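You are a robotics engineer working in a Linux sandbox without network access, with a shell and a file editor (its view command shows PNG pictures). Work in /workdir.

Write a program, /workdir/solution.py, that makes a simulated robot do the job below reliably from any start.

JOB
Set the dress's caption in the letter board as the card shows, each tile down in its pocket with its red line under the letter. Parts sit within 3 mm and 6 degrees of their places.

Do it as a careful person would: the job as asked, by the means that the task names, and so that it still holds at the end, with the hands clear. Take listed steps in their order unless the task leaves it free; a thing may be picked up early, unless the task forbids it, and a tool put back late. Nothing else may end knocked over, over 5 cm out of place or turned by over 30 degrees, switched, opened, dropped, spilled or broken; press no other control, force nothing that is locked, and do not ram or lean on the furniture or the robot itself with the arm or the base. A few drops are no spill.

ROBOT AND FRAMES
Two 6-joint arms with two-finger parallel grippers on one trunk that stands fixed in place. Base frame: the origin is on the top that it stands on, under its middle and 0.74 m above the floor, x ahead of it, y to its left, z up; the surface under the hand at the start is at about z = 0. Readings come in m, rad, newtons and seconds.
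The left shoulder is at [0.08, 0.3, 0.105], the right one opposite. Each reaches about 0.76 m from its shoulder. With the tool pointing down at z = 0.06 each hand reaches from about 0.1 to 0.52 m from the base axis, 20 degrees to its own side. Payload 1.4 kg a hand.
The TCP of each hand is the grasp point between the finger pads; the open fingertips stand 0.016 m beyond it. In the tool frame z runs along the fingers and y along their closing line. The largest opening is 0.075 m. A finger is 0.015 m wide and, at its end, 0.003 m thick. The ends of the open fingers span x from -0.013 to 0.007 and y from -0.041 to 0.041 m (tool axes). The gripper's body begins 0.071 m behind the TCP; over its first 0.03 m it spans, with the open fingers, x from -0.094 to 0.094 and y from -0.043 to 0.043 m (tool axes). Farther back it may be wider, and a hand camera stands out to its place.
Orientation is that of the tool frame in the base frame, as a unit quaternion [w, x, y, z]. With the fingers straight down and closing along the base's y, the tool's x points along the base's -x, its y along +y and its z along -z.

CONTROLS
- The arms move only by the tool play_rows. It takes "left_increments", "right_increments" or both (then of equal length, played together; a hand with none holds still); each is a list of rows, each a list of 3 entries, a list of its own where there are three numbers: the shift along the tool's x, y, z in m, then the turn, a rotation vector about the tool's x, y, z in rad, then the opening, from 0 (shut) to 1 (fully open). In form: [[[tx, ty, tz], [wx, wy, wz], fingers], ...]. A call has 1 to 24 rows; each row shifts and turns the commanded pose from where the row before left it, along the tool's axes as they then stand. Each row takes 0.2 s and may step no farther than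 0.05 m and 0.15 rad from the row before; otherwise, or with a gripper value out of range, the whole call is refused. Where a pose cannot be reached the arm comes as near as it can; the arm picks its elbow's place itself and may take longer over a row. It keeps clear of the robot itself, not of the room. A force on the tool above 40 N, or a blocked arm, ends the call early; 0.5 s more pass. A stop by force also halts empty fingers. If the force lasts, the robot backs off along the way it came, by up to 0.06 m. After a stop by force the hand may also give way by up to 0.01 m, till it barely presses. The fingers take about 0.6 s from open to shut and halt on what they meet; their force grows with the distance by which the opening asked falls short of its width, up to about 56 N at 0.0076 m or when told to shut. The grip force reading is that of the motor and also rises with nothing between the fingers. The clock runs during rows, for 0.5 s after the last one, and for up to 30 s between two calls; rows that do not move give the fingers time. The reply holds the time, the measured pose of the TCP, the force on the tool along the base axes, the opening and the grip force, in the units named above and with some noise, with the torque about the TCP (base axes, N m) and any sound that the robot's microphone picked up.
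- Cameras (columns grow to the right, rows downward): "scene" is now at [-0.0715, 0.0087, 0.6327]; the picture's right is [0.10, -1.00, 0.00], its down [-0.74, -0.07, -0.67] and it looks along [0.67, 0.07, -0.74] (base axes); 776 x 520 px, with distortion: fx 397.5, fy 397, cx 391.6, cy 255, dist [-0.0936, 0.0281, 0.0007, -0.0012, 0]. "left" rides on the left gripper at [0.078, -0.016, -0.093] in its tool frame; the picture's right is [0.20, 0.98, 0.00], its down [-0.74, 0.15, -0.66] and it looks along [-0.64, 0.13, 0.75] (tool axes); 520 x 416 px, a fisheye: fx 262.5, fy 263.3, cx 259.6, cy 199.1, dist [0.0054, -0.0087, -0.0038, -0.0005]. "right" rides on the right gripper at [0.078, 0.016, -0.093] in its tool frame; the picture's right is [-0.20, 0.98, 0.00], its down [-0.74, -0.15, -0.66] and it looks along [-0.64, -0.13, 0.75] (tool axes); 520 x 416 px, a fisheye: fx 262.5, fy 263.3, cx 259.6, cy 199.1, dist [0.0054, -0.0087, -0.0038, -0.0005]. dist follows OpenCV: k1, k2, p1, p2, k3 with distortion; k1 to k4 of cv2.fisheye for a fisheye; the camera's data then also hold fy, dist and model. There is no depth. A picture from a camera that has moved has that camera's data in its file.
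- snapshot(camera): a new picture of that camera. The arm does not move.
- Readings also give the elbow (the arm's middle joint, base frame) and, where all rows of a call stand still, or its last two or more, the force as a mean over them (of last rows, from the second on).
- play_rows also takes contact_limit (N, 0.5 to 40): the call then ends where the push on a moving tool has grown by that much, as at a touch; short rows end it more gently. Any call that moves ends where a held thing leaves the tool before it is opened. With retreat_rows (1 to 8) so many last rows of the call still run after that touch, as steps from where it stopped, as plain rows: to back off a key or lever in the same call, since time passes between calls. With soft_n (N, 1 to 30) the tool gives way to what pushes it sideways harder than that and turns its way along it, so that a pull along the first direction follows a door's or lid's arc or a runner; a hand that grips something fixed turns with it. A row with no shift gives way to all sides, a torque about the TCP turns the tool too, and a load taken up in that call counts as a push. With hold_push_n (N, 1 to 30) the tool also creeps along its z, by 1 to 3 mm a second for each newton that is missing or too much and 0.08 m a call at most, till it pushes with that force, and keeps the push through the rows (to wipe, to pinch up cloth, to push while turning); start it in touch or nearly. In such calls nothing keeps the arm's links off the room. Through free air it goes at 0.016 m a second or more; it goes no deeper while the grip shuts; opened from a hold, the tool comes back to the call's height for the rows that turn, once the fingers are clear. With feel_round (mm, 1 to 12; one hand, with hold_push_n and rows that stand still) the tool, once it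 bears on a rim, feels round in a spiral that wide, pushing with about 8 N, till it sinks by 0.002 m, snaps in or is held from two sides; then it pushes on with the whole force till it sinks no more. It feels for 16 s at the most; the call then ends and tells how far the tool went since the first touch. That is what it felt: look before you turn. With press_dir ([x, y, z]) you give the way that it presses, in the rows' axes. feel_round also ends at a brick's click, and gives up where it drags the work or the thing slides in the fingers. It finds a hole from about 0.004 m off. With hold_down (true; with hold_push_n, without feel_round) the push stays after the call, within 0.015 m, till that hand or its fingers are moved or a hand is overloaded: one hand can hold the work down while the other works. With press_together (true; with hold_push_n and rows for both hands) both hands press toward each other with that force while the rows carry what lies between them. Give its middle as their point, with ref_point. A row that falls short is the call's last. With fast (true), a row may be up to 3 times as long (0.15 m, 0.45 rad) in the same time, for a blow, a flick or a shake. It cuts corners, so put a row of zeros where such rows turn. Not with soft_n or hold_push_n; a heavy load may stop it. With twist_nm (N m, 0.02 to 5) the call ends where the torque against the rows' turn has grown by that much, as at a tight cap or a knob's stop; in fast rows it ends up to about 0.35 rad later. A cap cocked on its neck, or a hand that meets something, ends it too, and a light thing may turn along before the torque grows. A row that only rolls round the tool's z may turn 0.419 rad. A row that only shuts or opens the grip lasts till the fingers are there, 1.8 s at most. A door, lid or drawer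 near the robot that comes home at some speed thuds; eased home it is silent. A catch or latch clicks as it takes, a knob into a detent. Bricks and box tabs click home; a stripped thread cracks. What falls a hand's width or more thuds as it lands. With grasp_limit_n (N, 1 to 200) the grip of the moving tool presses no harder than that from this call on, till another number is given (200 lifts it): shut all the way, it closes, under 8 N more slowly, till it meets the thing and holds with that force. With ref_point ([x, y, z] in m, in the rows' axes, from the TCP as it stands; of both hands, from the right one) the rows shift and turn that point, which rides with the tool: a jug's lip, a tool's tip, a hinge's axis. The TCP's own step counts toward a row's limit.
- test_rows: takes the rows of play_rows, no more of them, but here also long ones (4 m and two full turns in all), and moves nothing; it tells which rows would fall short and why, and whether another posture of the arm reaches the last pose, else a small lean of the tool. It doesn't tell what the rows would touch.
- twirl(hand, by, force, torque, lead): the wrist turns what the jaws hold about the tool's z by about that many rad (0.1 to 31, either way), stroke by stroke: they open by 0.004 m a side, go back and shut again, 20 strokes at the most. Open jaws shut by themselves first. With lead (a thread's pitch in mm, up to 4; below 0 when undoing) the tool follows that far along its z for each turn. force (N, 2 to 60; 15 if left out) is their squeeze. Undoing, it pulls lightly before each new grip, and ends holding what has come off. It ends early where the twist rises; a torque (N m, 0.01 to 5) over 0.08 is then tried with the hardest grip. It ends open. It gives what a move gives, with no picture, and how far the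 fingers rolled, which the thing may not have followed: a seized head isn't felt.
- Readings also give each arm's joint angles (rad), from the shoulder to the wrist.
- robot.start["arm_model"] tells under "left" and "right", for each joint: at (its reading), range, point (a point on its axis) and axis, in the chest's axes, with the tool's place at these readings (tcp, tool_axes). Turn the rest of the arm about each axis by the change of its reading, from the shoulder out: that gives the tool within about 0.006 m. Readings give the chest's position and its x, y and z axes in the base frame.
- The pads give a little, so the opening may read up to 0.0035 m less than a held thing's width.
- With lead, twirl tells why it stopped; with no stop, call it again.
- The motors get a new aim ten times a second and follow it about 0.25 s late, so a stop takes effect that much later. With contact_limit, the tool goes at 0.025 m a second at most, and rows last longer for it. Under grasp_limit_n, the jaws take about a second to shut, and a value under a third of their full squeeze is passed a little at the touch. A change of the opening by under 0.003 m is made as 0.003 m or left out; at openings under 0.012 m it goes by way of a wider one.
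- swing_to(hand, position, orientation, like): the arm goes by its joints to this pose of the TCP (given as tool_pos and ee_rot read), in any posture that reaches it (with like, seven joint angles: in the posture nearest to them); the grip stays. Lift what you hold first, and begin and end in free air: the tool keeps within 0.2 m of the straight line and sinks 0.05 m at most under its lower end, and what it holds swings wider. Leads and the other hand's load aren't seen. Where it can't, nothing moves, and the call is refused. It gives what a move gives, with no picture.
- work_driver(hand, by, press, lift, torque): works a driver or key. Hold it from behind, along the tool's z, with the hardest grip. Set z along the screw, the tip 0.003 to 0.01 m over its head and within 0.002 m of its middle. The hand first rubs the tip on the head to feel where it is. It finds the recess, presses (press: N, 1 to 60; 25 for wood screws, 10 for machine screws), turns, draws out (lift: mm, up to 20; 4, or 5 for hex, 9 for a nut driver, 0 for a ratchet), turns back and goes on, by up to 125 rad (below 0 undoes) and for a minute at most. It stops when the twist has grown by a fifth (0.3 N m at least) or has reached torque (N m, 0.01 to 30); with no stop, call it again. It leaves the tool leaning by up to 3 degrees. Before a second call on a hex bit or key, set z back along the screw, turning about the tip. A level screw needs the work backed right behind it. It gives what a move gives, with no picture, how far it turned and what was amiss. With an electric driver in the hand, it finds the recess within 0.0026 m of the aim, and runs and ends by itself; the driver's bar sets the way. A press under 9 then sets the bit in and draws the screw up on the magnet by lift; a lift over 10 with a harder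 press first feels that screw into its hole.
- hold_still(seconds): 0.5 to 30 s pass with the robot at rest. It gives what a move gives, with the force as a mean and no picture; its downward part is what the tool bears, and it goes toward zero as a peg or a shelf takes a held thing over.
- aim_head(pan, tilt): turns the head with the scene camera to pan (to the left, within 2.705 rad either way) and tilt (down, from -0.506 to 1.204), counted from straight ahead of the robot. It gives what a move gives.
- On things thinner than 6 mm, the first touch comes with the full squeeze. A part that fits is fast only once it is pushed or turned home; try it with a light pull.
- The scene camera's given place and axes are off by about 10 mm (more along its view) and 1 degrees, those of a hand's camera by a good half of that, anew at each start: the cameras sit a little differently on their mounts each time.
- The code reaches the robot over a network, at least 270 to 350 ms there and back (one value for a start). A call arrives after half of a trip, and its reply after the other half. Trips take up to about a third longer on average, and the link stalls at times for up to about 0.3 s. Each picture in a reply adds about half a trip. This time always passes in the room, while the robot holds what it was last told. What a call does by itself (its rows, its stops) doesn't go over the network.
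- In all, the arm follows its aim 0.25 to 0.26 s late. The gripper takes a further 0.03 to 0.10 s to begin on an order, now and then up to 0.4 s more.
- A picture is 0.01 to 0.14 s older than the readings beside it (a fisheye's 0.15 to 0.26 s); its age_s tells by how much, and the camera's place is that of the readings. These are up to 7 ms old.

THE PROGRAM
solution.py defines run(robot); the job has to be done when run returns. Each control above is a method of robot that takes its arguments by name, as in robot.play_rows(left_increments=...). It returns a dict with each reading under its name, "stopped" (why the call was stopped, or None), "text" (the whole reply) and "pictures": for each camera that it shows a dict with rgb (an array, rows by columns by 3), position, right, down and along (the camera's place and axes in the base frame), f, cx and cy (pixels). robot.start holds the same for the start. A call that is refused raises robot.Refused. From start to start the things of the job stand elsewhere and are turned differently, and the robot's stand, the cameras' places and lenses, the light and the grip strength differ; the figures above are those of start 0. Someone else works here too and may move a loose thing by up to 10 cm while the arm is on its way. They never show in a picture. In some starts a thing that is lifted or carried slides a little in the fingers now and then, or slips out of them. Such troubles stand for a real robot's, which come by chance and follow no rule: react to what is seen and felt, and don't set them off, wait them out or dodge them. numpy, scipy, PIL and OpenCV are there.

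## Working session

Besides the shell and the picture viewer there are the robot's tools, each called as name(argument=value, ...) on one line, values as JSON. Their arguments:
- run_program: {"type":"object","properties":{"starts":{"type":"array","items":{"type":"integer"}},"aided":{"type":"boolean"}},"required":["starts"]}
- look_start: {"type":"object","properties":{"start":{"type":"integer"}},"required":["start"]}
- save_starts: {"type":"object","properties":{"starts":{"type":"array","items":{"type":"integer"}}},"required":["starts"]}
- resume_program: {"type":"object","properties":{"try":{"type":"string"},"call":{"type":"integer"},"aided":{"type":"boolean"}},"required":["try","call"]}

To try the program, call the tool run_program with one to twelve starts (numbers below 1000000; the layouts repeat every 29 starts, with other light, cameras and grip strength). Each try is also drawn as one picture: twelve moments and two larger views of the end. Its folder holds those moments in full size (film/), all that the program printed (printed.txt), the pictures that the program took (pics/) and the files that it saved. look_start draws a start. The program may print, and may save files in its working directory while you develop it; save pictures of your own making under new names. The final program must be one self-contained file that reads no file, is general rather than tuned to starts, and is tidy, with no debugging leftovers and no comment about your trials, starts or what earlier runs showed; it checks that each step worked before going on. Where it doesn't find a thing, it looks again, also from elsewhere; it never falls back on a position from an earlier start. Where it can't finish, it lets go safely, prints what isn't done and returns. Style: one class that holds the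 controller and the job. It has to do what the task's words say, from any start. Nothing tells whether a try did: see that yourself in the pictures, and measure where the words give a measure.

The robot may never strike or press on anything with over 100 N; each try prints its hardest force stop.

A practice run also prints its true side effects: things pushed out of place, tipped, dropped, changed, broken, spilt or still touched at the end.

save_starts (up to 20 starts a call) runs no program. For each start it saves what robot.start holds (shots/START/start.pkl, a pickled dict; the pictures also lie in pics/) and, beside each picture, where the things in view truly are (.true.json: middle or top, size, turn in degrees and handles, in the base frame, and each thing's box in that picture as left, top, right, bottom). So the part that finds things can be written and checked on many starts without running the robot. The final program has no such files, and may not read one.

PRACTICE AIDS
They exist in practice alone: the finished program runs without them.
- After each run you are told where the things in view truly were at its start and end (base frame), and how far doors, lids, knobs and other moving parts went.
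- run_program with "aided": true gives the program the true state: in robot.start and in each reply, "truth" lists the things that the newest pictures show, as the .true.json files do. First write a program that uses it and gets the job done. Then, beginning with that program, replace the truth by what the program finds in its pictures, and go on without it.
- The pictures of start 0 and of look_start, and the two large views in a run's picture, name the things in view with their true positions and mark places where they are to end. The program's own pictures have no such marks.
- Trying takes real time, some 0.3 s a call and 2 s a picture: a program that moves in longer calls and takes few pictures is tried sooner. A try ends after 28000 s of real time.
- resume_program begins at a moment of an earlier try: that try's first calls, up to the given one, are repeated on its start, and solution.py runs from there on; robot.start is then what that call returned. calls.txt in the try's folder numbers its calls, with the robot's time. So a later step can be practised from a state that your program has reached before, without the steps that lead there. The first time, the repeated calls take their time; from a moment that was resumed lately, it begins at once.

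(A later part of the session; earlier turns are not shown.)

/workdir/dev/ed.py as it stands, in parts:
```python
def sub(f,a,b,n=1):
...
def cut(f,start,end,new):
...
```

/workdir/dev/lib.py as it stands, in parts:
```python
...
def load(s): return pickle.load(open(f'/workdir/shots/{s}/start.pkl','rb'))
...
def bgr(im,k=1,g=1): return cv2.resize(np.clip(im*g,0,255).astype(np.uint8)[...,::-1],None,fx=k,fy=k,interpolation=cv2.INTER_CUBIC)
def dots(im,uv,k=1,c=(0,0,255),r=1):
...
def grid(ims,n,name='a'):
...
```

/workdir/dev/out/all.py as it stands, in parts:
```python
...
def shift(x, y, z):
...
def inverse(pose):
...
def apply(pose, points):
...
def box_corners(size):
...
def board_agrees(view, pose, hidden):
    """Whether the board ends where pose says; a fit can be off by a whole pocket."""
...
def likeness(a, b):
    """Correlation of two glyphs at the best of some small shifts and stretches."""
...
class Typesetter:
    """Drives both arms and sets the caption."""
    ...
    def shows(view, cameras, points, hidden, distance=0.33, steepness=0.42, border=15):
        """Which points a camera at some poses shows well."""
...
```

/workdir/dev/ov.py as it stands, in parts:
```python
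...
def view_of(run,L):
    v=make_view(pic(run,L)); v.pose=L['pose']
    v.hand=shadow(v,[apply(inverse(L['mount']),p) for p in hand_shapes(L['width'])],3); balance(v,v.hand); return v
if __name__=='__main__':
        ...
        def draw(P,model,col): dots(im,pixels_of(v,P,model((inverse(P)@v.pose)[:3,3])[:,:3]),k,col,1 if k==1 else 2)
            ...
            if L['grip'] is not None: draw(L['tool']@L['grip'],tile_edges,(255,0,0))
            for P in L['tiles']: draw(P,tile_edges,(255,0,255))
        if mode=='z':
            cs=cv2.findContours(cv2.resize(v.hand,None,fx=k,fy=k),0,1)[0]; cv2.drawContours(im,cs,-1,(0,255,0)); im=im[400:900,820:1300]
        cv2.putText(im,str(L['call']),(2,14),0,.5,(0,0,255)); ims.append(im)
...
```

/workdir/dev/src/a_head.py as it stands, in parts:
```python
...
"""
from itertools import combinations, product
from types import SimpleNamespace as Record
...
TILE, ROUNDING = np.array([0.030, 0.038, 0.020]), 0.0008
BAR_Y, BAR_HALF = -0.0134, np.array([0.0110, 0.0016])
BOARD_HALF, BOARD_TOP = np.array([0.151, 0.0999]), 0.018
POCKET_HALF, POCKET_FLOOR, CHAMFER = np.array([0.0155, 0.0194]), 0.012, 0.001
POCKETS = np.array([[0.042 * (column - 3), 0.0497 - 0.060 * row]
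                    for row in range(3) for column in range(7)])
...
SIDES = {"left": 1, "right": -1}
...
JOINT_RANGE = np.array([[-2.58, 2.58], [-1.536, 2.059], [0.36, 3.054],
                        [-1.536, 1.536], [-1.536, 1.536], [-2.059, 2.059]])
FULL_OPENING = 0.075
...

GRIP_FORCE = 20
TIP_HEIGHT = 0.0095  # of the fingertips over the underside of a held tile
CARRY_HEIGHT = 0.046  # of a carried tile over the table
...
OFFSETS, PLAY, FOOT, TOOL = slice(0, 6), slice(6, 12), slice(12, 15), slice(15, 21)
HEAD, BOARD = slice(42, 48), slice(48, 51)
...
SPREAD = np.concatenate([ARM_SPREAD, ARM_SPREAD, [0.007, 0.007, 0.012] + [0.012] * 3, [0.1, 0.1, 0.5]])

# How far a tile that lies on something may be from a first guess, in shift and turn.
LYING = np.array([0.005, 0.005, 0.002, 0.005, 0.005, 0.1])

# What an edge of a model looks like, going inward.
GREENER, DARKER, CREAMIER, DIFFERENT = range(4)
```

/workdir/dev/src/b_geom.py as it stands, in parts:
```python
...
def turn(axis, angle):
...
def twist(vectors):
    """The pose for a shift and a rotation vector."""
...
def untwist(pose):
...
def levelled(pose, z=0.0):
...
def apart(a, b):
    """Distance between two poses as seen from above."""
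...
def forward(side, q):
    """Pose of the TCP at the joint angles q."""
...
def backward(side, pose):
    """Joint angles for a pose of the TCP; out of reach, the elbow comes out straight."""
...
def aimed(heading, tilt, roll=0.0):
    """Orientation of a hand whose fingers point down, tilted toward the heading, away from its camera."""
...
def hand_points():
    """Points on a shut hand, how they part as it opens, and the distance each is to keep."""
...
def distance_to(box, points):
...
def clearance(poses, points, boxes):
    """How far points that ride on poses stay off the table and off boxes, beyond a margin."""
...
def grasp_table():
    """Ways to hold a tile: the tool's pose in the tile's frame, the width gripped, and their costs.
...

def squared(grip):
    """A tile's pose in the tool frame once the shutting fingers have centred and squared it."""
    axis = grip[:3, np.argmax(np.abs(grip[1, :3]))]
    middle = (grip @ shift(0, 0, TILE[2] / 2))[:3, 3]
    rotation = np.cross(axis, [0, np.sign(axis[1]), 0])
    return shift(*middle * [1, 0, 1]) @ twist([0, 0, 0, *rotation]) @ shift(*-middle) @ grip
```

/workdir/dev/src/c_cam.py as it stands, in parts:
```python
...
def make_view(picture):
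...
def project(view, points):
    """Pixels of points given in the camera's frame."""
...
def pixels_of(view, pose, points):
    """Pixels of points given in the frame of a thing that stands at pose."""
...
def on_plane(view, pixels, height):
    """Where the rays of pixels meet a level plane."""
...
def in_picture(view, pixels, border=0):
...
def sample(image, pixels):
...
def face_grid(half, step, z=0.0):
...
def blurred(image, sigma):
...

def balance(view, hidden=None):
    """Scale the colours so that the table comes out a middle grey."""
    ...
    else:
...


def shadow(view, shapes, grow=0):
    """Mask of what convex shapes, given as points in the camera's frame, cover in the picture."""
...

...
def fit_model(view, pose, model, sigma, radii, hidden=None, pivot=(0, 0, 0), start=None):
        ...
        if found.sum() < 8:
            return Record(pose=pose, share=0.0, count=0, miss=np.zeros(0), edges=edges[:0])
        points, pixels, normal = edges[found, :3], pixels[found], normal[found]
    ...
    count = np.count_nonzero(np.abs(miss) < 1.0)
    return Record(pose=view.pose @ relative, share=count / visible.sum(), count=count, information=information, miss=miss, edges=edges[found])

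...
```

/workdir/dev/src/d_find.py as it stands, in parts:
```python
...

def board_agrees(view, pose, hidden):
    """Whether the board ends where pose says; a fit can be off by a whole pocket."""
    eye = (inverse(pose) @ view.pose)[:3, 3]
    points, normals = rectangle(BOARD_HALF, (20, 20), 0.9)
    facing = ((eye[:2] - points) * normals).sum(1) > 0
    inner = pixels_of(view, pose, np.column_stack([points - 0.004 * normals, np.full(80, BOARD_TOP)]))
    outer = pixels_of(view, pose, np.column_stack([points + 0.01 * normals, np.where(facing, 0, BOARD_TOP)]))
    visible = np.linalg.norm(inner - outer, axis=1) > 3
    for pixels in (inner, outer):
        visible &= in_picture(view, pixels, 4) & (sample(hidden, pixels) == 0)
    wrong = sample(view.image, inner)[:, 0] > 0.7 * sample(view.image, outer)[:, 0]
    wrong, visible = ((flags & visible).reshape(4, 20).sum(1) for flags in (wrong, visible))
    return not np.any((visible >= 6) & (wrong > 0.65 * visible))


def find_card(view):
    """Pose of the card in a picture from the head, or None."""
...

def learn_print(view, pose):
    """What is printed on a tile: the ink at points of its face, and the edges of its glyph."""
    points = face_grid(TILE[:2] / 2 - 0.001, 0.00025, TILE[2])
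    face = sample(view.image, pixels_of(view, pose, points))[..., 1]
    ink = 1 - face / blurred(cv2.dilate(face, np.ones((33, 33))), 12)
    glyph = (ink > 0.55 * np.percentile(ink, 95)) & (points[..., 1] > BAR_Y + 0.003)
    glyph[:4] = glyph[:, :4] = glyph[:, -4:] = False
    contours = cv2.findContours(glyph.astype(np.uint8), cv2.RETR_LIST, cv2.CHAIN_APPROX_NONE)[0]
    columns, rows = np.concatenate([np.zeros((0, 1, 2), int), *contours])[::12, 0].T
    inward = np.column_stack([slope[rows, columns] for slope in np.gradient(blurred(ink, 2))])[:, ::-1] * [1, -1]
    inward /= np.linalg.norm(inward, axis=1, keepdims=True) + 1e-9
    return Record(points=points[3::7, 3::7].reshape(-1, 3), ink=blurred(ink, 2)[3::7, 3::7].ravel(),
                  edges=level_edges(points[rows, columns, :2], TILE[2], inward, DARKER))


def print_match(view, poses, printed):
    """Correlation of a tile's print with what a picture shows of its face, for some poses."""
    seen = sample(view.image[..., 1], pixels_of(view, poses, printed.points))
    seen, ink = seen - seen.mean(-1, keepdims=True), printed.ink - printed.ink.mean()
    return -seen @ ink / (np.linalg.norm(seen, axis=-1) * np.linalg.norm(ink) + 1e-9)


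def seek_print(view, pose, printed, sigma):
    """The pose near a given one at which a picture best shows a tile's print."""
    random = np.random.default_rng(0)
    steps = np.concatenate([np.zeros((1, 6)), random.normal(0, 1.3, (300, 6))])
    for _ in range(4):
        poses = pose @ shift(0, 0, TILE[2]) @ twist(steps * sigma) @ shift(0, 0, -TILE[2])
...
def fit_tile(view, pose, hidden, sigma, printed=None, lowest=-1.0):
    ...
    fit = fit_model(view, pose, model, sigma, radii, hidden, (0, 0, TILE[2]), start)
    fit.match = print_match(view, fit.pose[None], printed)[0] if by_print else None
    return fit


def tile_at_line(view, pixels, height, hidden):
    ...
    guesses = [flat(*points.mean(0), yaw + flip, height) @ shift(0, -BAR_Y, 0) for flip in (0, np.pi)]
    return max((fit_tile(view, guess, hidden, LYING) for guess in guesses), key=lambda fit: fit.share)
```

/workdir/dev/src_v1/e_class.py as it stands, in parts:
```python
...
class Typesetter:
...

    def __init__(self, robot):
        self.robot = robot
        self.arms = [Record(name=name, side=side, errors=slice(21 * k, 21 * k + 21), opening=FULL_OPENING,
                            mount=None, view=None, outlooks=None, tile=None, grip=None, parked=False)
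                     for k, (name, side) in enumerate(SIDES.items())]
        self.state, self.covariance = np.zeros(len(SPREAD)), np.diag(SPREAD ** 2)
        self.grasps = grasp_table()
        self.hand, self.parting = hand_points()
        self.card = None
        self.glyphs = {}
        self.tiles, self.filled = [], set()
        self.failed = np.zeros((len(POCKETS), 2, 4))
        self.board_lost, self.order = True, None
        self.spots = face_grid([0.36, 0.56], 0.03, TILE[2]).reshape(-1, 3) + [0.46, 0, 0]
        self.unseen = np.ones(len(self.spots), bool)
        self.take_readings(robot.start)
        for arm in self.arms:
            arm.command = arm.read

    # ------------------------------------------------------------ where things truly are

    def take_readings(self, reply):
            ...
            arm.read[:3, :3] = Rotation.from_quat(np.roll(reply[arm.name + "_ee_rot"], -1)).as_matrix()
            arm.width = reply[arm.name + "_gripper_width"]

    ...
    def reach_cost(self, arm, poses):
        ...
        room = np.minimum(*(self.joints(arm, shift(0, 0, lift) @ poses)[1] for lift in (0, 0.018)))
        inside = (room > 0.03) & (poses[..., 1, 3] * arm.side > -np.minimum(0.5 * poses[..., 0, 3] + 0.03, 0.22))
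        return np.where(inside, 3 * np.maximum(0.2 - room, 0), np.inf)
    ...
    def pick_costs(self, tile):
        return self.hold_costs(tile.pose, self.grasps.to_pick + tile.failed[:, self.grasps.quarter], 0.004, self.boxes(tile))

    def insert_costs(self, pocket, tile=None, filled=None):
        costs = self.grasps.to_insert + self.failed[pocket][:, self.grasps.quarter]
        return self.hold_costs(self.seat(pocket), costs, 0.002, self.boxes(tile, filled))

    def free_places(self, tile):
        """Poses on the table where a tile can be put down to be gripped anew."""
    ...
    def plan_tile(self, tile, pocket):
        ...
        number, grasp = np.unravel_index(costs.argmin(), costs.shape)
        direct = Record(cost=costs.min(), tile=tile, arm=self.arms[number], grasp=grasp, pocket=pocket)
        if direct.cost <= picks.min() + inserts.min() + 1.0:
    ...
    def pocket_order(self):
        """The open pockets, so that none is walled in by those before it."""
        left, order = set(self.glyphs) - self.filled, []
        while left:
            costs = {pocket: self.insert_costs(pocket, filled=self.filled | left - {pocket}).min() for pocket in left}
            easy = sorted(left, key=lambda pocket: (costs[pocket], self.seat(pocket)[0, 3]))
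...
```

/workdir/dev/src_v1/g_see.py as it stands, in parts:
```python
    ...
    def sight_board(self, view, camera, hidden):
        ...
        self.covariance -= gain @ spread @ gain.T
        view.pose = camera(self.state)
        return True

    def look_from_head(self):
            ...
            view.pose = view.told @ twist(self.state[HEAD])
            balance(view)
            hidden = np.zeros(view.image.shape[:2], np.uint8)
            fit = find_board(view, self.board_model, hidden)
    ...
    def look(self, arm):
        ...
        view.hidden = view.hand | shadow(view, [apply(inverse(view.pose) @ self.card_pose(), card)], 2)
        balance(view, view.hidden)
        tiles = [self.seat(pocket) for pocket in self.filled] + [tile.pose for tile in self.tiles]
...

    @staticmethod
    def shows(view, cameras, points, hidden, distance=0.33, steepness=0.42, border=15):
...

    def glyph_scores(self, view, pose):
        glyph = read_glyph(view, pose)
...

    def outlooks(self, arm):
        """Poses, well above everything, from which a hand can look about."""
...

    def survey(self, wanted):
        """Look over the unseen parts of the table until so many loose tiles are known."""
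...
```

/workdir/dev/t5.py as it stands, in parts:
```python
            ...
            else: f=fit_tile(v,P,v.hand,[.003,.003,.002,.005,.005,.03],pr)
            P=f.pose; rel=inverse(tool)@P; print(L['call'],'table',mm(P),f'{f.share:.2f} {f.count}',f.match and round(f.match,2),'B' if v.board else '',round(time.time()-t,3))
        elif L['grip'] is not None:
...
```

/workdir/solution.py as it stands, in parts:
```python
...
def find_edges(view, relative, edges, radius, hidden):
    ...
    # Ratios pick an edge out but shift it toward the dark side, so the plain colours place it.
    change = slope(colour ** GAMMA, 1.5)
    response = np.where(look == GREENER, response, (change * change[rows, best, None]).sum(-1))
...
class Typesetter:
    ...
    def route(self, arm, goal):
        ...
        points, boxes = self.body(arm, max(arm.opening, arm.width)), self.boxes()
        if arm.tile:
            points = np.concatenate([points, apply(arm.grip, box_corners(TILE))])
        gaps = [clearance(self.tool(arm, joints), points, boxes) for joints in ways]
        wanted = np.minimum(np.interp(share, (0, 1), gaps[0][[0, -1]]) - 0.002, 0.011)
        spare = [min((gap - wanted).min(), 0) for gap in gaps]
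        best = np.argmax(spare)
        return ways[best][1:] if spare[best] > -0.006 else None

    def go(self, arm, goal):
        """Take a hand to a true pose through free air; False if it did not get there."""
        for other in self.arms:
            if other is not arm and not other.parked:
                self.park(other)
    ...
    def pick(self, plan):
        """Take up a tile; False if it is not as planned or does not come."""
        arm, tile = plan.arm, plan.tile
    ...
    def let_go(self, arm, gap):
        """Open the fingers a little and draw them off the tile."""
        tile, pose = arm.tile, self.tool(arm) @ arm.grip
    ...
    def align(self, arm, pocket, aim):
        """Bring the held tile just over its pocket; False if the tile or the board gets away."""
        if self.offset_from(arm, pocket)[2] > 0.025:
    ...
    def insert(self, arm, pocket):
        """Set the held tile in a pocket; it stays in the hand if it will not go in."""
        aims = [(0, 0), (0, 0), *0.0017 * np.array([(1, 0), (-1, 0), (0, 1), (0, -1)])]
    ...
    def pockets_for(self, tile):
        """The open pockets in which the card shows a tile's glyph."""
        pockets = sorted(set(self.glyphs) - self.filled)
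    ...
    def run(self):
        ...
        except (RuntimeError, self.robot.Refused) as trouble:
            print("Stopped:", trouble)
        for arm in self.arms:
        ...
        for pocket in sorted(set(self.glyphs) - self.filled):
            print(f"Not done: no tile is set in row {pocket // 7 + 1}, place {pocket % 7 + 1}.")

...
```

```bash
cd /workdir/dev; sed -i 's/colour \*\* GAMMA/colour/' src/c_cam.py; sed -i '/^GAMMA/d' src/a_head.py; cat > t7.py <<'EOF'
from t5 import *
rows=[];ims=[]
for L,j in V:
    v=make_view(j); v.image*=(gain[L['arm']]*.9).astype(np.float32); v.pose=L['pose']; hand=shadow(v,[apply(inverse(L['mount']),q) for q in hand_shapes(L['width'])],3)
    ts=[L['board']@shift(*POCKETS[k],POCKET_FLOOR) for k in L['filled']]+L['tiles']+([L['tool']@L['grip']] if L['grip'] is not None else [])
    hid=hand|shadow(v,[apply(inverse(v.pose)@T,box_corners(TILE)) for T in ts],3)
    model=lambda e:board_edges(e,[k for k in range(21) if k not in L['filled']])
    E=model((inverse(L['board'])@v.pose)[:3,3]); due=np.count_nonzero(Typesetter.shows(v,v.pose,apply(L['board'],E[:,:3]),hid,.4,.12))
    if due<50: continue
    f=search_model(v,L['board'],model,np.repeat([.003,.01],3),5,hid,(inverse(L['board'])@v.pose)[:3,3],.75)
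    ok=board_agrees(v,f.pose,hid); rows.append((L['call'],L['seen'],due,round(f.share,2),f.count,ok))
    if f.share<.55 or not ok:
        print(rows[-1],np.round(f.offset*1e3,1) if f.count else '')
        im=bgr(v.image,1,1.2); rel=inverse(v.pose)@f.pose; px,n,fo,vis=find_edges(v,rel,E,2,hid); p0=project(v,apply(rel,E[:,:3])); good=fo&(np.linalg.norm(px-p0,axis=1)<1)
        dots(im,p0[good],1,(0,255,0)); dots(im,p0[vis&~good],1,(0,0,255)); cv2.putText(im,str(L['call']),(2,14),0,.5,(0,0,255)); ims.append(im)
R=np.array(rows); print(len(R),np.percentile(R[:,3],[0,5,25,50,75]))
grid(ims[:6],3)
EOF
python t7.py; cat t4.py | head -40
```

```text
(19, False, np.int64(525), np.float64(0.89), np.int64(502), False) [  0.9  -1.2   4.2  -4.4 -24.4   2.1]
(163, False, np.int64(147), np.float64(0.49), np.int64(110), True) [ 0.  -1.8 -0.1 -5.  10.  -2.5]
(166, False, np.int64(118), np.float64(0.37), np.int64(67), True) [-1.1  1.3 -1.5 -1.   7.1  6.7]
(336, False, np.int64(96), np.float64(0.8), np.int64(78), False) [-0.7 -0.7 -0.3 -3.8  3.9 -3.6]
(372, False, np.int64(175), np.float64(0.63), np.int64(172), False) [-1.6 -1.5 -0.2 -0.3 17.1  3.7]
181 [0.37 0.65 0.77 0.83 0.91]
from lib import *
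G={};ims=[]
P=[(s,pickle.load(open(f'/workdir/runs/010_start{s}/log.pkl','rb'))[1][3]['pictures']['scene']) for s in (1,5,10,8,14)]+[(s,load(s)['pictures']['scene']) for s in range(40)]
for k,(s,p) in enumerate(P):
    v=make_view(p); balance(v); hid=np.zeros(v.image.shape[:2],np.uint8); t=time.time()
    f=find_board(v,lambda e:board_edges(e,np.arange(21)),hid); c=find_card(v); B=truth(s)[0]
    g=read_card(v,c) if c is not None else {}
    e=mm(inverse(B)@f.pose) if f else None
    if k<5 or f is None or len(g)!=17 or f.share<.7 or abs(e[:3]).max()>25 or abs(e[3:]).max()>3: print(s,f and round(f.share,2),e,len(g),c is not None and (c[:3,3].round(3),np.degrees(lean_of(c)).round()),round(time.time()-t,1))
    if k<5: G[s]=(g,c); ims+=[cv2.resize((255-255*x).astype(np.uint8),None,fx=3,fy=3) for x in g.values()]
pickle.dump(G,open('out/G.pkl','wb'))
D=pickle.load(open('out/D.pkl','rb')); O=[]
for (s,h),rec in D.items():
    tl=truth(s)[1]
    for r in rec:
        if not(r.count>140 and r.share>.65 and np.linalg.norm((r.cam@inverse(r.mount))[:3,3]-r.read[:3,3])<.025): continue
        v=make_view(r.pic); v.pose=r.cam
        hid=shadow(v,[apply(inverse(r.mount),p) for p in hand_shapes(.075)]+[apply(inverse(v.pose)@G[s][1],box_corners([.45,.33,0]))],4); balance(v,hid)
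        for px in red_lines(v,hid):
            f=tile_at_line(v,px,0,hid)
            if f is None: continue
            d=[apart(f.pose,T) for T in tl]; T=tl[np.argmin(d)]; way=f.pose[:3,3]+[0,0,.02]-v.pose[:3,3]; dist=np.linalg.norm(way)
            f2=fit_tile(v,f.pose,hid,(.01,.01,.01,.002,.002,.2))
            O.append(Record(s=s,h=h,share=f.share,count=f.count,d=min(d),dist=dist,el=-way[2]/dist,err=mm(inverse(T)@f.pose),z=f2.pose[2,3],g=read_glyph(v,f.pose),T=T,pose=f.pose,miss=f2.miss,edges=f2.edges))
pickle.dump(O,open('out/O.pkl','wb'))
for s in G:
    o=sorted([o for o in O if o.s==s and o.share>.7 and o.count>35],key=lambda o:o.dist/o.el); seen=[]
    for x in o:
        if all(apart(x.pose,y.pose)>.02 for y in seen): seen.append(x)
    ims+=[cv2.resize((255-255*x.g).astype(np.uint8),None,fx=3,fy=3) for x in seen[:17]]+[ims[0]*0]*(17-len(seen))
    for h in SIDES:
        o=[o for o in O if o.s==s and o.h==h and o.share>.7 and o.dist<.22 and o.d<.02]
        print(s,h,len(o),'z mm',np.percentile([x.z*1e3 for x in o],[16,50,84]).round(1),'xy',np.median([x.d*1e3 for x in o]).round(1))
grid(ims,17)
for a,b in [(0,.15),(.15,.2),(.2,.25),(.25,.3),(.3,.35),(.35,.45),(.45,1)]:
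    o=[o for o in O if a<o.dist<b and o.d<.02]; ok=[abs(x.err[5])<10 for x in o]
    print(a,len(o),'ok',np.mean(ok).round(2),'share ok',np.percentile([x.share for x,k in zip(o,ok) if k],[5,25,50]).round(2),'bad',np.sort([x.share for x,k in zip(o,ok) if not k])[-3:].round(2),'z',np.percentile([x.z*1e3 for x,k in zip(o,ok) if k],[16,50,84]).round(1))
```

View /workdir/dev/out/a.png

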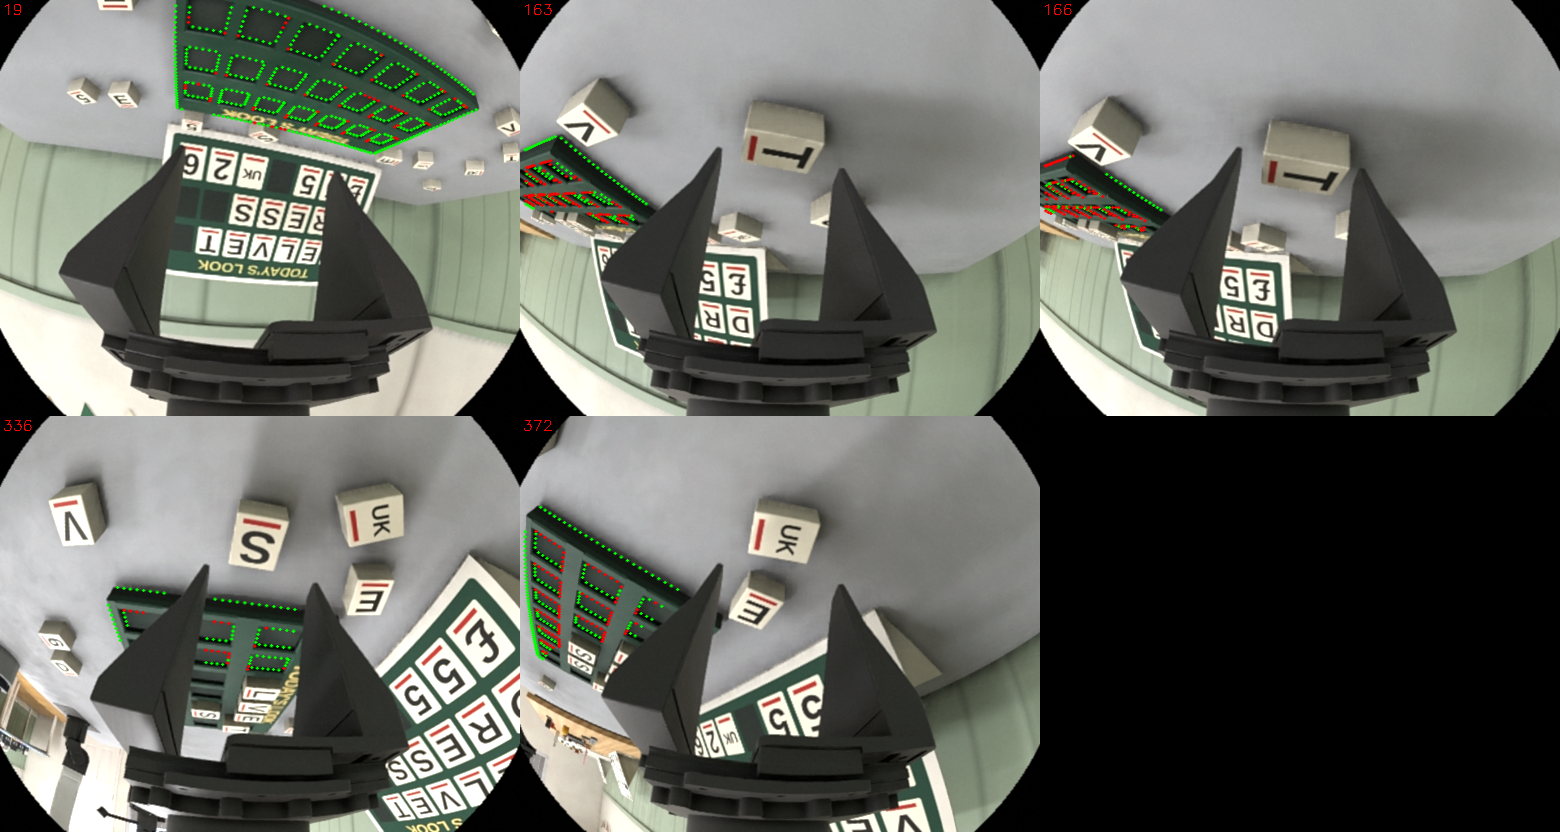

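```bash
cd /workdir/dev; cat > t8.py <<'EOF'
from lib import *
G=pickle.load(open('out/G.pkl','rb')); O=pickle.load(open('out/O.pkl','rb'))
N=dict(zip([0,1,2,3,4,5,7,8,9,10,11,14,15,16,18,19,20],'VELVETDRESS£55U26'))
O=[o for o in O if o.share>.6 and o.count>25 and o.d<.02 and abs(o.err[5])<10]
lab={}
for o in sorted(O,key=lambda o:o.dist/o.el):
    o.key=(o.s,tuple(o.T[:2,3].round(3))); o.sc={p:likeness(o.g,g) for p,g in G[o.s][0].items()}
    lab.setdefault(o.key,N[max(o.sc,key=o.sc.get)])
for s in G: print(s,''.join(sorted(v for k,v in lab.items() if k[0]==s)))
for a,b in [(0,1),(1,1.5),(1.5,2),(2,3),(3,4),(4,9)]:
    R=[]
    for o in O:
        if a<o.el/o.dist<b:
            same=[v for p,v in o.sc.items() if N[p]==lab[o.key]]; oth=[v for p,v in o.sc.items() if N[p]!=lab[o.key]]
            R.append((max(same),max(same)-min(same),max(same)-max(oth),max(oth)))
    R=np.array(R)
    if len(R): print(a,b,len(R),'best',np.percentile(R[:,0],[0,5,50]).round(3),'spread',np.percentile(R[:,1],[90,100]).round(3),'margin',np.percentile(R[:,2],[0,2,10,50]).round(3),'other',R[:,3].max().round(3))
EOF
python t8.py
```

```text
1 25DEEELRRUVV
5 5DEEELRSTUV£
10 55DDEEERTT£
8 55DEEEELRSTUV
14 5DEERSSTV££
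0 1 36 best [0.672 0.689 0.871] spread [0.02  0.027] margin [-0.037  0.021  0.053  0.084] other 0.858
1 1.5 41 best [0.492 0.649 0.938] spread [0.016 0.029] margin [-0.279 -0.239 -0.128  0.143] other 0.986
1.5 2 40 best [0.373 0.399 0.965] spread [0.016 0.027] margin [-0.611 -0.597 -0.364  0.18 ] other 0.992
2 3 73 best [0.38  0.565 0.978] spread [0.013 0.024] margin [-0.608 -0.486  0.063  0.218] other 0.99
3 4 42 best [0.54  0.787 0.981] spread [0.022 0.036] margin [-0.101 -0.024  0.084  0.225] other 0.899
4 9 50 best [0.465 0.661 0.981] spread [0.023 0.03 ] margin [0.002 0.007 0.125 0.239] other 0.882
```

```bash
cd /workdir/dev; cat >> t8.py <<'EOF'
ims=[]
for key in lab:
    os_=sorted([o for o in O if o.key==key],key=lambda o:o.dist/o.el)
    bad=[o for o in os_ if max(o.sc.values())<.88 and o.el/o.dist>1.5 or N[max(o.sc,key=o.sc.get)]!=lab[key]]
    if bad:
        for o in (os_[:1]+bad[:3]+[None]*3)[:4]:
            im=np.zeros((110,104),np.uint8)
            if o: im[:104]=cv2.resize((255-255*o.g).astype(np.uint8),None,fx=4,fy=4); cv2.putText(im,f'{N[max(o.sc,key=o.sc.get)]} {max(o.sc.values()):.2f} {o.el/o.dist:.1f}',(0,10),0,.4,0); cv2.putText(im,f's{o.share:.2f} {o.count}',(0,100),0,.4,0)
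            ims.append(im)
grid(ims,12)
EOF
python t8.py >/dev/null
```

```text
(no output)
```

View /workdir/dev/out/a.png

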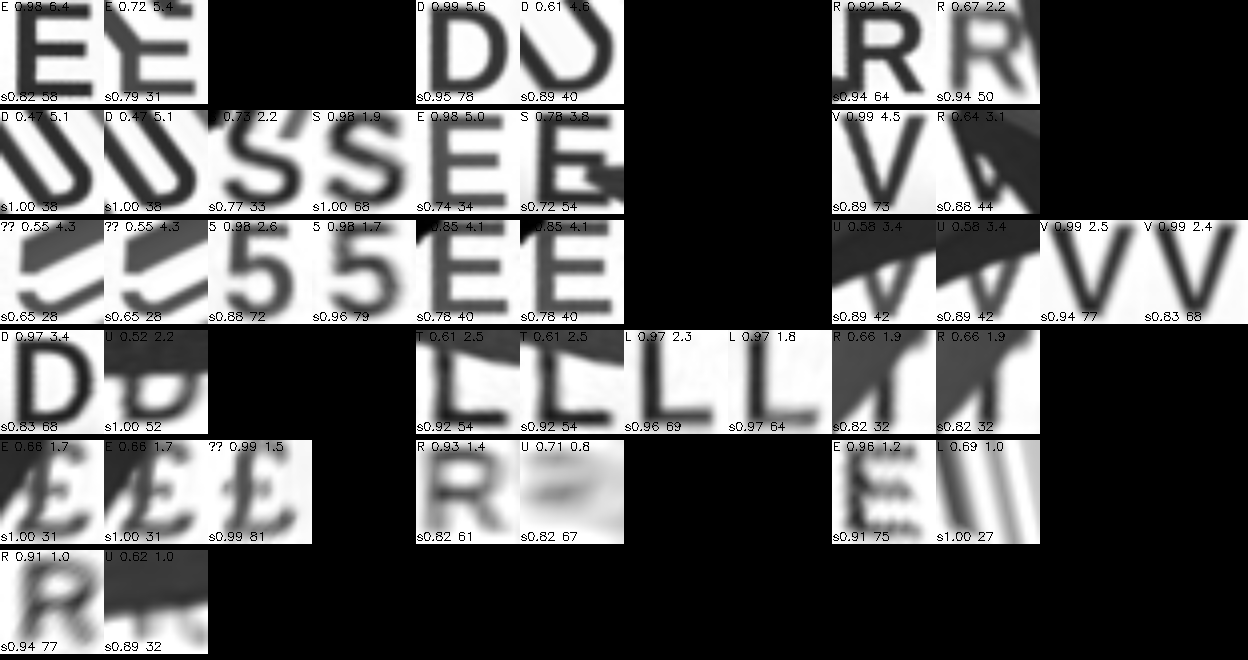

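```bash
cd /workdir/dev; python - <<'EOF'
from ed import *
sub('a_head.py','from itertools import','from contextlib import suppress\nfrom itertools import')
sub('a_head.py','GRIP_FORCE = 20','GRIP_FORCE = 25')
sub('a_head.py','''# How far a tile that lies on something may be from a first guess, in shift and turn.
LYING = np.array([0.005, 0.005, 0.002, 0.005, 0.005, 0.1])
''','''# How far a tile may be from a first guess, in shift and turn: on the table, on something else, in a pocket.
LYING = np.array([0.004, 0.004, 0.002, 0.005, 0.005, 0.06])
PERCHED = np.array([0.004, 0.004, 0.004, 0.1, 0.1, 0.1])
SEATED = np.array([0.001, 0.001, 0.0015, 0.03, 0.03, 0.02])

LEGIBLE = 0.9  # likeness to a glyph of the card from which a tile counts as read
''')
cut('c_cam.py','def balance','def shadow','''def white_balance(view):
    """Gains for the colours that make the table come out a middle grey."""
    pixels = pixels_of(view, shift(0.42, 0, 0), face_grid([0.3, 0.45], 0.01).reshape(-1, 3))
    colours = sample(view.image, pixels)[in_picture(view, pixels, 4)]
    colours = colours[colours.mean(-1) > 0.55 * np.percentile(colours.mean(-1), 85)]
    return (140 / np.median(colours, 0)).astype(np.float32)


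''')
sub('c_cam.py','return Record(pose=pose, share=0.0, count=0, miss=np.zeros(0), edges=edges[:0])','return Record(pose=pose, share=0.0, count=0)')
sub('c_cam.py',', information=information, miss=miss, edges=edges[found])',', information=information)')
cut('d_find.py','def board_agrees','def find_card','''def board_agrees(view, pose, hidden):
    """Whether the board ends where pose says; a fit can be off by a whole pocket."""
    eye = (inverse(pose) @ view.pose)[:3, 3]
    points, normals = rectangle(BOARD_HALF, (20, 20), 0.9)
    facing = ((eye[:2] - points) * normals).sum(1) > 0
    outer, *inner = (pixels_of(view, pose, np.column_stack([points + out * normals, BOARD_TOP * ~(facing & (out > 0))]))
                     for out in (0.01, -0.002, -0.022))
    visible = np.linalg.norm(inner[0] - outer, axis=1) > 3
    for pixels in (inner[0], outer):
        visible &= in_picture(view, pixels, 4) & (sample(hidden, pixels) == 0)
    wrong = sample(view.image, np.array(inner))[..., 0].min(0) > 0.7 * sample(view.image, outer)[:, 0]
    wrong, visible = ((flags & visible).reshape(4, 20).sum(1) for flags in (wrong, visible))
    return not np.any((visible >= 6) & (wrong > 0.65 * visible))


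''')
cut('d_find.py','def learn_print','def seek_print','''def learn_print(view, pose):
    """What is printed on a tile: the ink at points of its face, and the edges of its glyph."""
    points = face_grid(TILE[:2] / 2 - 0.001, 0.00025, TILE[2])
    face = sample(view.image, pixels_of(view, pose, points))[..., 1] + 1
    ink = 1 - face / blurred(cv2.dilate(face, np.ones((33, 33))), 12)
    glyph = (ink > 0.55 * np.percentile(ink, 95)) & (points[..., 1] > BAR_Y + 0.003)
    glyph[:4] = glyph[:, :4] = glyph[:, -4:] = False
    contours = cv2.findContours(glyph.astype(np.uint8), cv2.RETR_LIST, cv2.CHAIN_APPROX_NONE)[0]
    columns, rows = np.concatenate([np.zeros((0, 1, 2), int), *contours])[::12, 0].T
    ink = blurred(ink, 2)
    down, right = (slope[rows, columns] for slope in np.gradient(ink))
    inward = np.column_stack([right, -down]) / (np.hypot(right, down)[:, None] + 1e-9)
    edges = level_edges(points[rows, columns, :2], TILE[2], inward, DARKER)
    points = points[3::7, 3::7].reshape(-1, 3)
    x, y = 50 * points[:, :2].T
    shading = np.linalg.qr(np.column_stack([x ** 0, x, y, x * x, x * y, y * y]))[0]
    return Record(points=points, ink=ink[3::7, 3::7].ravel(), shading=shading, edges=edges)


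def print_match(view, poses, printed):
    """Correlation of a tile's print with what a picture shows of its face, apart from shading."""
    seen = -np.log(sample(view.image[..., 1], pixels_of(view, poses, printed.points)) + 15)
    seen, ink = (values - values @ printed.shading @ printed.shading.T for values in (seen, printed.ink))
    return seen @ ink / (np.linalg.norm(seen, axis=-1) * np.linalg.norm(ink) + 1e-9)


''')
sub('d_find.py','''    fit.match = print_match(view, fit.pose[None], printed)[0] if by_print else None
    return fit
''','''    match = print_match(view, fit.pose[None], printed)[0] if by_print else 1
    fit.clear = fit.share > 0.7 and fit.count > 20 and match > 0.8
    fit.found = fit.share > 0.45 and fit.count > 12 and match > 0.55
    return fit


def follow_tile(view, pose, hidden, sigma, printed, lowest=-1.0):
    """Fit of a tile where it is expected or, if it fits much better there, somewhat farther off."""
    best = first = fit_tile(view, pose, hidden, sigma, printed, lowest)
    for step in np.random.default_rng(0).normal(0, 3 * sigma, (14, 6)):
        if best.clear:
            break
        fit = fit_tile(view, pose @ twist(step), hidden, 2 * sigma, printed, lowest)
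        if fit.found and fit.count > max(1.2 * first.count * first.found, best.count * best.found):
            best = fit
    return best
''')
sub('d_find.py','fit_tile(view, guess, hidden, LYING) for guess in guesses)','fit_tile(view, guess, hidden, PERCHED if height else LYING) for guess in guesses)')
sub('d_find.py','''    return max((fit_tile(view, guess, hidden, PERCHED if height else LYING) for guess in guesses), key=lambda fit: fit.share)''','''    fits = [fit_tile(view, guess, hidden, PERCHED if height else LYING) for guess in guesses]
    return max(fits, key=lambda fit: fit.share)''')
cut('b_geom.py','def squared',None,'''def squared(grip):
    """A tile's pose in the tool frame once the shutting fingers have centred and squared it."""
    axis = grip[:3, np.argmax(np.abs(grip[1, :3]))]
    middle = (grip @ shift(0, 0, TILE[2] / 2))[:3, 3]
    rotation = Rotation.align_vectors([0, np.sign(axis[1]), 0], axis)[0].as_rotvec()
    return shift(*middle * [1, 0, 1]) @ twist([0, 0, 0, *rotation]) @ shift(*-middle) @ grip
''')
cut('e_class.py','    def __init__','    # ------------------------------------------------------------ where','''    def __init__(self, robot):
        self.robot = robot
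        self.arms = [Record(name=name, side=side, number=k, errors=slice(21 * k, 21 * k + 21), opening=FULL_OPENING,
                            mount=None, gains=None, view=None, tile=None, grip=None, parked=False)
                     for k, (name, side) in enumerate(SIDES.items())]
        self.state, self.covariance = np.zeros(len(SPREAD)), np.diag(SPREAD ** 2)
        self.grasps = grasp_table()
        self.hand, self.parting = hand_points()
        self.card, self.glyphs = None, {}
        self.tiles, self.filled = [], {}
        self.failed = np.zeros((len(POCKETS), 2, len(self.grasps.pose)))
        self.board_lost, self.order, self.mishaps = True, None, 0
        self.spots = face_grid([0.36, 0.56], 0.03, TILE[2]).reshape(-1, 3) + [0.46, 0, 0]
        self.unseen = np.ones(len(self.spots), bool)
        self.take_readings(robot.start)

''')
sub('e_class.py','''            arm.width = reply[arm.name + "_gripper_width"]''','''            arm.width, arm.angles = reply[arm.name + "_gripper_width"], reply[arm.name + "_joint angles"]''')
sub('e_class.py','self.grasps.to_pick + tile.failed[:, self.grasps.quarter]','self.grasps.to_pick + tile.failed')
sub('e_class.py','self.failed[pocket][:, self.grasps.quarter]','self.failed[pocket]')
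sub('e_class.py','set(self.glyphs) - self.filled, []','set(self.glyphs) - set(self.filled), []')
sub('e_class.py','filled=self.filled | left - {pocket}','filled={*self.filled, *left} - {pocket}')
sub('e_class.py','room > 0.03)','room > 0.04)')
sub('e_class.py','''    def free_places(''','''    def blame(self, failed, plan, weight=1.0):
        """Make a plan's grasp, and those like it, dearer after it has failed."""
        grasps = self.grasps
        alike = np.linalg.norm(grasps.pose - grasps.pose[plan.grasp], axis=(1, 2)) < 0.15
        failed[plan.arm.number] += weight * (0.5 * alike + 0.5 * (grasps.quarter == grasps.quarter[plan.grasp]))

    def free_places(''')
EOF
cat > src/f_move.py <<'EOF'

    # ------------------------------------------------------------ moving

    def stay(self, arm):
        """Command a hand to where it is; that ends any push, and makes the command known."""
        arm.command = arm.read
        orientation = np.roll(Rotation.from_matrix(arm.read[:3, :3]).as_quat(), 1)
        with suppress(self.robot.Refused):
            self.take_readings(self.robot.swing_to(hand=arm.name, position=arm.read[:3, 3].tolist(),
                                                   orientation=orientation.tolist(), like=list(arm.angles)))

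    def play(self, arm, way, pace=0.03, **options):
        """Lead a hand along a way given by the joints' readings; False if it was stopped or held up."""
        rows, before = [], backward(arm.side, arm.read)
        for pose in forward(arm.side, np.clip(way, *JOINT_RANGE.T)):
            step = untwist(inverse(arm.command) @ pose)
            count = int(max(np.linalg.norm(step[:3]) / pace, np.linalg.norm(step[3:]) / 0.13)) + 1
            for remaining in range(count, 0, -1):
                step = untwist(inverse(arm.command) @ pose) / remaining
                arm.command = arm.command @ twist(step)
                rows.append(([step[:3].tolist(), step[3:].tolist(), float(arm.opening / FULL_OPENING)], arm.command))
        followed = True
        while rows and followed:
            (increments, commands), rows = zip(*rows[:24]), rows[24:]
            reply = self.robot.play_rows(**{arm.name + "_increments": list(increments)}, **options)
            self.take_readings(reply)
            followed = not reply["stopped"] and np.linalg.norm((commands[-1] - arm.read)[:3, 3]) < 0.018
        if not followed:
            self.stay(arm)
            self.note_mishap()
        kept = 0.85 * np.exp(-np.abs(backward(arm.side, arm.read) - before) / 0.2)
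        self.forget(np.arange(len(SPREAD))[arm.errors][PLAY], kept)
        return followed

    def note_mishap(self):
        self.mishaps += 1
        if self.mishaps == 25:
            raise RuntimeError("the hands are held up again and again")

    def forget(self, entries, kept):
        """Keep only a part of what is known about some of the calibrated errors."""
        scale = np.ones(len(SPREAD))
        scale[entries] = kept
        self.state *= scale
        self.covariance = self.covariance * np.outer(scale, scale) + np.diag((1 - scale ** 2) * SPREAD ** 2)

    def set_fingers(self, arm, opening):
        arm.opening = min(opening, FULL_OPENING)
        self.play(arm, [backward(arm.side, arm.command)] * (2 if opening else 4), grasp_limit_n=GRIP_FORCE)

    def glide(self, arm, poses):
        """Move slowly through true poses."""
        return self.play(arm, self.joints(arm, np.array(poses))[0], pace=0.01)

    def nudge(self, arm, goal, tolerance=0.001):
        """Move a short way to a true pose; a fading wobble frees the joints from their friction."""
        beat = np.arange(7)
        wobble = 0.0025 * (1 - beat / 6) * np.array([np.cos(2.4 * beat), np.sin(2.4 * beat), (-1) ** beat])
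        lead = np.zeros(3)
        for _ in range(2):
            if not self.glide(arm, shift(*(wobble + lead[:, None])) @ goal):
                return False
            miss = (goal - self.tool(arm))[:3, 3]
            if np.abs(miss / [1, 1, 2]).max() < tolerance:
                break
            lead = np.clip(0.7 * miss, -0.003, 0.003)
        return True

    def above(self, arm, pose, height):
        """A pose higher up, drawn toward the arm's foot as far as its reach demands."""
        inward = [0.06, 0.3 * arm.side] - pose[:2, 3]
        pulls = np.outer(np.arange(0, 0.08, 0.004), inward / np.linalg.norm(inward))
        options = shift(*pulls.T, height) @ pose
        room = self.joints(arm, options)[1]
        return options[np.argmax(np.minimum(room, 0.04))]

    def rise(self, arm, height):
        """Lift a hand out from among the tiles, at first straight up."""
        return self.glide(arm, [self.above(arm, self.tool(arm), lift) for lift in (min(height, 0.018), height)])

    def moving_points(self, arm):
        """Points on a hand and on the tile that it holds."""
        if arm.tile:
            return np.concatenate([self.body(arm, arm.width), apply(arm.grip, box_corners(TILE))])
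        return self.body(arm, max(arm.opening, arm.width))

    def route(self, arm, goal):
        """Joint readings along a low way to a true pose that keeps off everything, or None."""
        ends = np.array([backward(arm.side, arm.read), self.joints(arm, goal)[0]])
        share = np.linspace(0, 1, int(np.abs(ends[1] - ends[0]).max() / 0.09) + 3)
        arch = np.sqrt(np.abs(np.sin(np.pi * share)))
        direct = ends[0] + np.outer(share, ends[1] - ends[0])
        poses = self.tool(arm, direct)
        level = np.interp(share, (0, 1), poses[[0, -1], 2, 3]) - poses[:, 2, 3]
        ways = [self.joints(arm, shift(0, 0, level + lift * arch) @ poses) for lift in (0, 0.01, 0.02, 0.04)]
        ways = [joints for joints, room in ways if room[1:].min() > 0]
        ways += [direct - np.outer(arch, [0, back, 0, 0, 0, 0]) for back in (0, 0.05, 0.1, 0.2, 0.35)]
        points, boxes = self.moving_points(arm), self.boxes()
        gaps = [clearance(self.tool(arm, joints), points, boxes) for joints in ways]
        wanted = np.minimum(np.interp(share, (0, 1), gaps[0][[0, -1]]) - 0.002, 0.011)
        spare = [min((gap - wanted).min(), 0) for gap in gaps]
        best = np.argmax(spare)
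        return ways[best][1:] if spare[best] > -0.006 and gaps[0][-1] > -0.004 else None

    def travel(self, arm, goal):
        """Take a hand to a true pose through free air; False if it did not get there."""
        if apply(self.tool(arm), self.moving_points(arm))[:, 2].min() < CARRY_HEIGHT - 0.012:
            self.rise(arm, 0.025)
        for via in ([], [shift(0.27, 0.2 * arm.side, 0.11) @ aimed(-0.4 * arm.side, 0.1)]):
            for pose in via + [goal]:
                way = self.route(arm, pose)
                if way is None:
                    break
                if not self.play(arm, way):
                    return False
            else:
                return True
        self.note_mishap()
        return False

    def go(self, arm, goal):
        """Travel with one hand, once the other is out of its way."""
        other = self.arms[1 - arm.number]
        self.park(other)
        arm.parked = False
        return other.parked and self.travel(arm, goal)

    def park(self, arm):
        """Take a hand out of the way of the other one and of the head's camera."""
        goal = shift(0.22, 0.4 * arm.side, 0.12) @ aimed(0.55 * arm.side, 0)
        arm.parked = arm.parked or self.travel(arm, goal) or self.rise(arm, 0.04) and self.travel(arm, goal)
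EOF
python - <<'EOF'
import sys; sys.path.insert(0,'/workdir/dev')
from ed import *
sub('g_see.py','''        for arm in self.arms:
            if not arm.parked:
                self.park(arm)
        for pan''','''        for arm in self.arms:
            self.park(arm)
        self.covariance += np.diag((0.1 * SPREAD) ** 2)
        for pan''')
sub('g_see.py','''            balance(view)
            hidden =''','''            view.image *= white_balance(view)
            hidden =''')
sub('g_see.py','''            balance(view)
            view.pose = inverse''','''            arm.gains = white_balance(view)
            view.image *= arm.gains
            view.pose = inverse''')
sub('g_see.py','''        view.pose = camera(self.state)
        view.hand''','''        view.pose = camera(self.state)
        view.image *= arm.gains
        view.hand''')
cut('g_see.py','        balance(view, view.hidden)','    @staticmethod','''        if arm.tile:
            view.hidden |= self.tile_shadows(view, [self.tool(arm) @ arm.grip], 5)
        tiles = [self.seat(pocket) for pocket in self.filled] + [tile.pose for tile in self.tiles]
        hidden = view.hidden | self.tile_shadows(view, tiles)
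        edges = apply(self.board(), self.board_model((inverse(self.board()) @ view.pose)[:3, 3])[:, :3])
        some, plain = (self.shows(view, view.pose, edges, hidden, 0.4, steepness).sum() for steepness in (0.15, 0.3))
        self.covariance[BOARD, BOARD] += np.diag([0.0002, 0.0002, 0.001]) ** 2
        view.board = some >= 45 and self.sight_board(view, camera, hidden)
        self.board_lost = not view.board and (self.board_lost or plain >= 100)
        return view

''')
cut('g_see.py','    def glyph_scores','    def outlooks','''    def shows_tile(self, view, pose, distance, steepness, border=15):
        face = apply(pose, face_grid(TILE[:2] / 2, 0.005, TILE[2]).reshape(-1, 3))
        return self.shows(view, view.pose, face, view.hidden, distance, steepness, border).all()

    def read_tile(self, view, pose):
        """How like a tile's glyph is to that of each pocket."""
        glyph = read_glyph(view, pose)
        return {pocket: likeness(glyph, model) for pocket, model in self.glyphs.items()}

    def tiles_in(self, view):
        """Poses and readings of the loose tiles that a picture shows face up."""
        seated = self.tile_shadows(view, [self.seat(pocket) for pocket in self.filled], 1)
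        for pixels in red_lines(view, view.hidden | seated):
            found = []
            for height in (0, BOARD_TOP - 0.002, POCKET_FLOOR + TILE[2]):
                foot = np.append(on_plane(view, pixels.mean(0), height + TILE[2])[0], 0)
                on_board = distance_to((self.board(), [*2 * BOARD_HALF, 0]), foot[None])[0] < 1e-6
                if np.linalg.norm(foot - view.pose[:3, 3]) > (0.33 if height else 0.43) or on_board and not height:
                    continue
                fit = tile_at_line(view, pixels, height, view.hidden)
                if fit and fit.share > 0.6 and fit.count > 25:
                    scores = self.read_tile(view, fit.pose)
                    if max(scores.values()) > (LEGIBLE if height else 0.6):
                        found.append((fit.count * (1 if height else 1.2), fit.pose, scores))
                    if fit.clear and found:
                        break
            if found:
                yield max(found, key=lambda sighting: sighting[0])[1:]

    def note_tiles(self, view):
        """Bring the list of loose tiles up to date with a picture."""
        seen = []
        for pose, scores in self.tiles_in(view):
            near = sorted((tile for tile in self.tiles if np.linalg.norm((tile.pose - pose)[:3, 3]) < 0.026),
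                          key=lambda tile: apart(tile.pose, pose))
            tile = near[0] if near else Record(quality=0, failed=np.zeros(self.failed.shape[1:]), printed=None)
            self.tiles = [other for other in self.tiles if not any(other is old for old in near)] + [tile]
            seen.append(tile)
            way = view.pose[:3, 3] - apply(pose, np.array([[0, 0, TILE[2]]]))[0]
            legible = max(scores.values()) > LEGIBLE and self.shows_tile(view, pose, 1, 0, 3)
            quality = way[2] / (way @ way) * (1 if legible else 0.01)
            if quality > tile.quality or legible and np.linalg.norm(way) < 0.22:
                tile.pose = pose
            if quality > tile.quality:
                tile.scores, tile.quality = scores, quality
                tile.printed = learn_print(view, pose) if legible else None
        for tile in list(self.tiles):
            if not any(tile is other for other in seen) and self.shows_tile(view, tile.pose, 0.26, 0.35):
                fit = fit_tile(view, tile.pose, view.hidden, LYING, tile.printed)
                if fit.clear:
                    tile.pose = fit.pose
                else:
                    self.lose(tile)
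        self.unseen &= ~self.shows(view, view.pose, self.spots, cv2.dilate(view.hidden, np.ones((41, 41))), border=35)

    def lose(self, tile):
        """Strike a tile off the list, and mark its surroundings to be searched."""
        self.tiles = [other for other in self.tiles if other is not tile]
        self.unseen |= np.linalg.norm(self.spots[:, :2] - tile.pose[:2, 3], axis=1) < 0.14

''')
cut('g_see.py','    def survey',None,'''    def tour(self, points, pending, distance=0.33):
        """Pictures from the hands that between them show the pending points, which they strike off."""
        for arm in sorted(self.arms, key=lambda arm: arm.parked):
            poses = self.outlooks(arm)
            hand = cv2.dilate(arm.view.hand, np.ones((41, 41)))
            shown = self.shows(arm.view, poses @ arm.mount, points, hand, distance, border=45)
            for _ in range(20):
                turns = np.abs(self.joints(arm, poses)[0] - backward(arm.side, arm.read)).max(1)
                gains = (shown & pending & (points[:, 1] * arm.side > -0.04)).sum(1)
                best = np.argmax(gains / (1 + 0.3 * turns))
                if gains[best] <= 0.002 * len(points):
                    break
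                if self.go(arm, poses[best]):
                    pending &= ~shown[best]
                    yield self.look(arm)
                    if self.board_lost:
                        self.look_from_head()
                shown[best] = False

    def survey(self, until):
        """Look over the unseen parts of the table till a condition holds."""
        if not until():
            for view in self.tour(self.spots, self.unseen):
                self.note_tiles(view)
                if until():
                    break
''')
EOF
cat > src/h_job.py <<'EOF'

    # ------------------------------------------------------------ handling tiles

    def holds(self, arm):
        return 0.014 < arm.width < 0.056

    def pick(self, plan):
        """Take up a tile; False if it is not as planned or does not come."""
        arm, tile, planned = plan.arm, plan.tile, plan.tile.pose
        grasp, width = self.grasps.pose[plan.grasp], self.grasps.width[plan.grasp]
        arm.opening = min(width + 0.02, FULL_OPENING)
        if not self.go(arm, self.above(arm, planned @ grasp, CARRY_HEIGHT)):
            self.blame(tile.failed, plan)
            return False
        self.note_tiles(self.look(arm))
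        openings = np.minimum(width + np.array([0.02, 0.016, 0.012, 0.008]), FULL_OPENING)
        room = clearance(np.array([tile.pose @ grasp] * 4), self.body(arm, openings), self.boxes(tile))
        moved = untwist(inverse(planned) @ tile.pose)
        if (self.board_lost or not any(other is tile for other in self.tiles) or room.max() < -0.003
                or np.abs(moved).max() > 0.2 or np.abs(moved[:3]).max() > 0.012):
            self.blame(tile.failed, plan, 0.2)
            return False
        arm.opening = openings[np.argmax(room > min(room.max() - 0.0005, 0.004))]
        if self.straddle(arm, tile, grasp) and self.grab(arm, tile):
            return True
        self.blame(tile.failed, plan)
        self.rise(arm, CARRY_HEIGHT)
        self.note_tiles(self.look(arm))
        return False

    def straddle(self, arm, tile, grasp):
        """Bring the open fingers down on both sides of a tile, by sight."""
        sigma = LYING if tile.pose[2, 3] < 0.006 else PERCHED
        for lift in (0.018, 0, 0, 0):
            if not self.nudge(arm, shift(0, 0, lift) @ tile.pose @ grasp, 0.002):
                return False
            view = self.look(arm)
            fit = follow_tile(view, tile.pose, view.hidden, 0.6 * sigma, tile.printed)
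            if not fit.found:
                return False
            tile.pose = fit.pose
            miss = np.abs(tile.pose @ grasp - self.tool(arm))[:3, 3]
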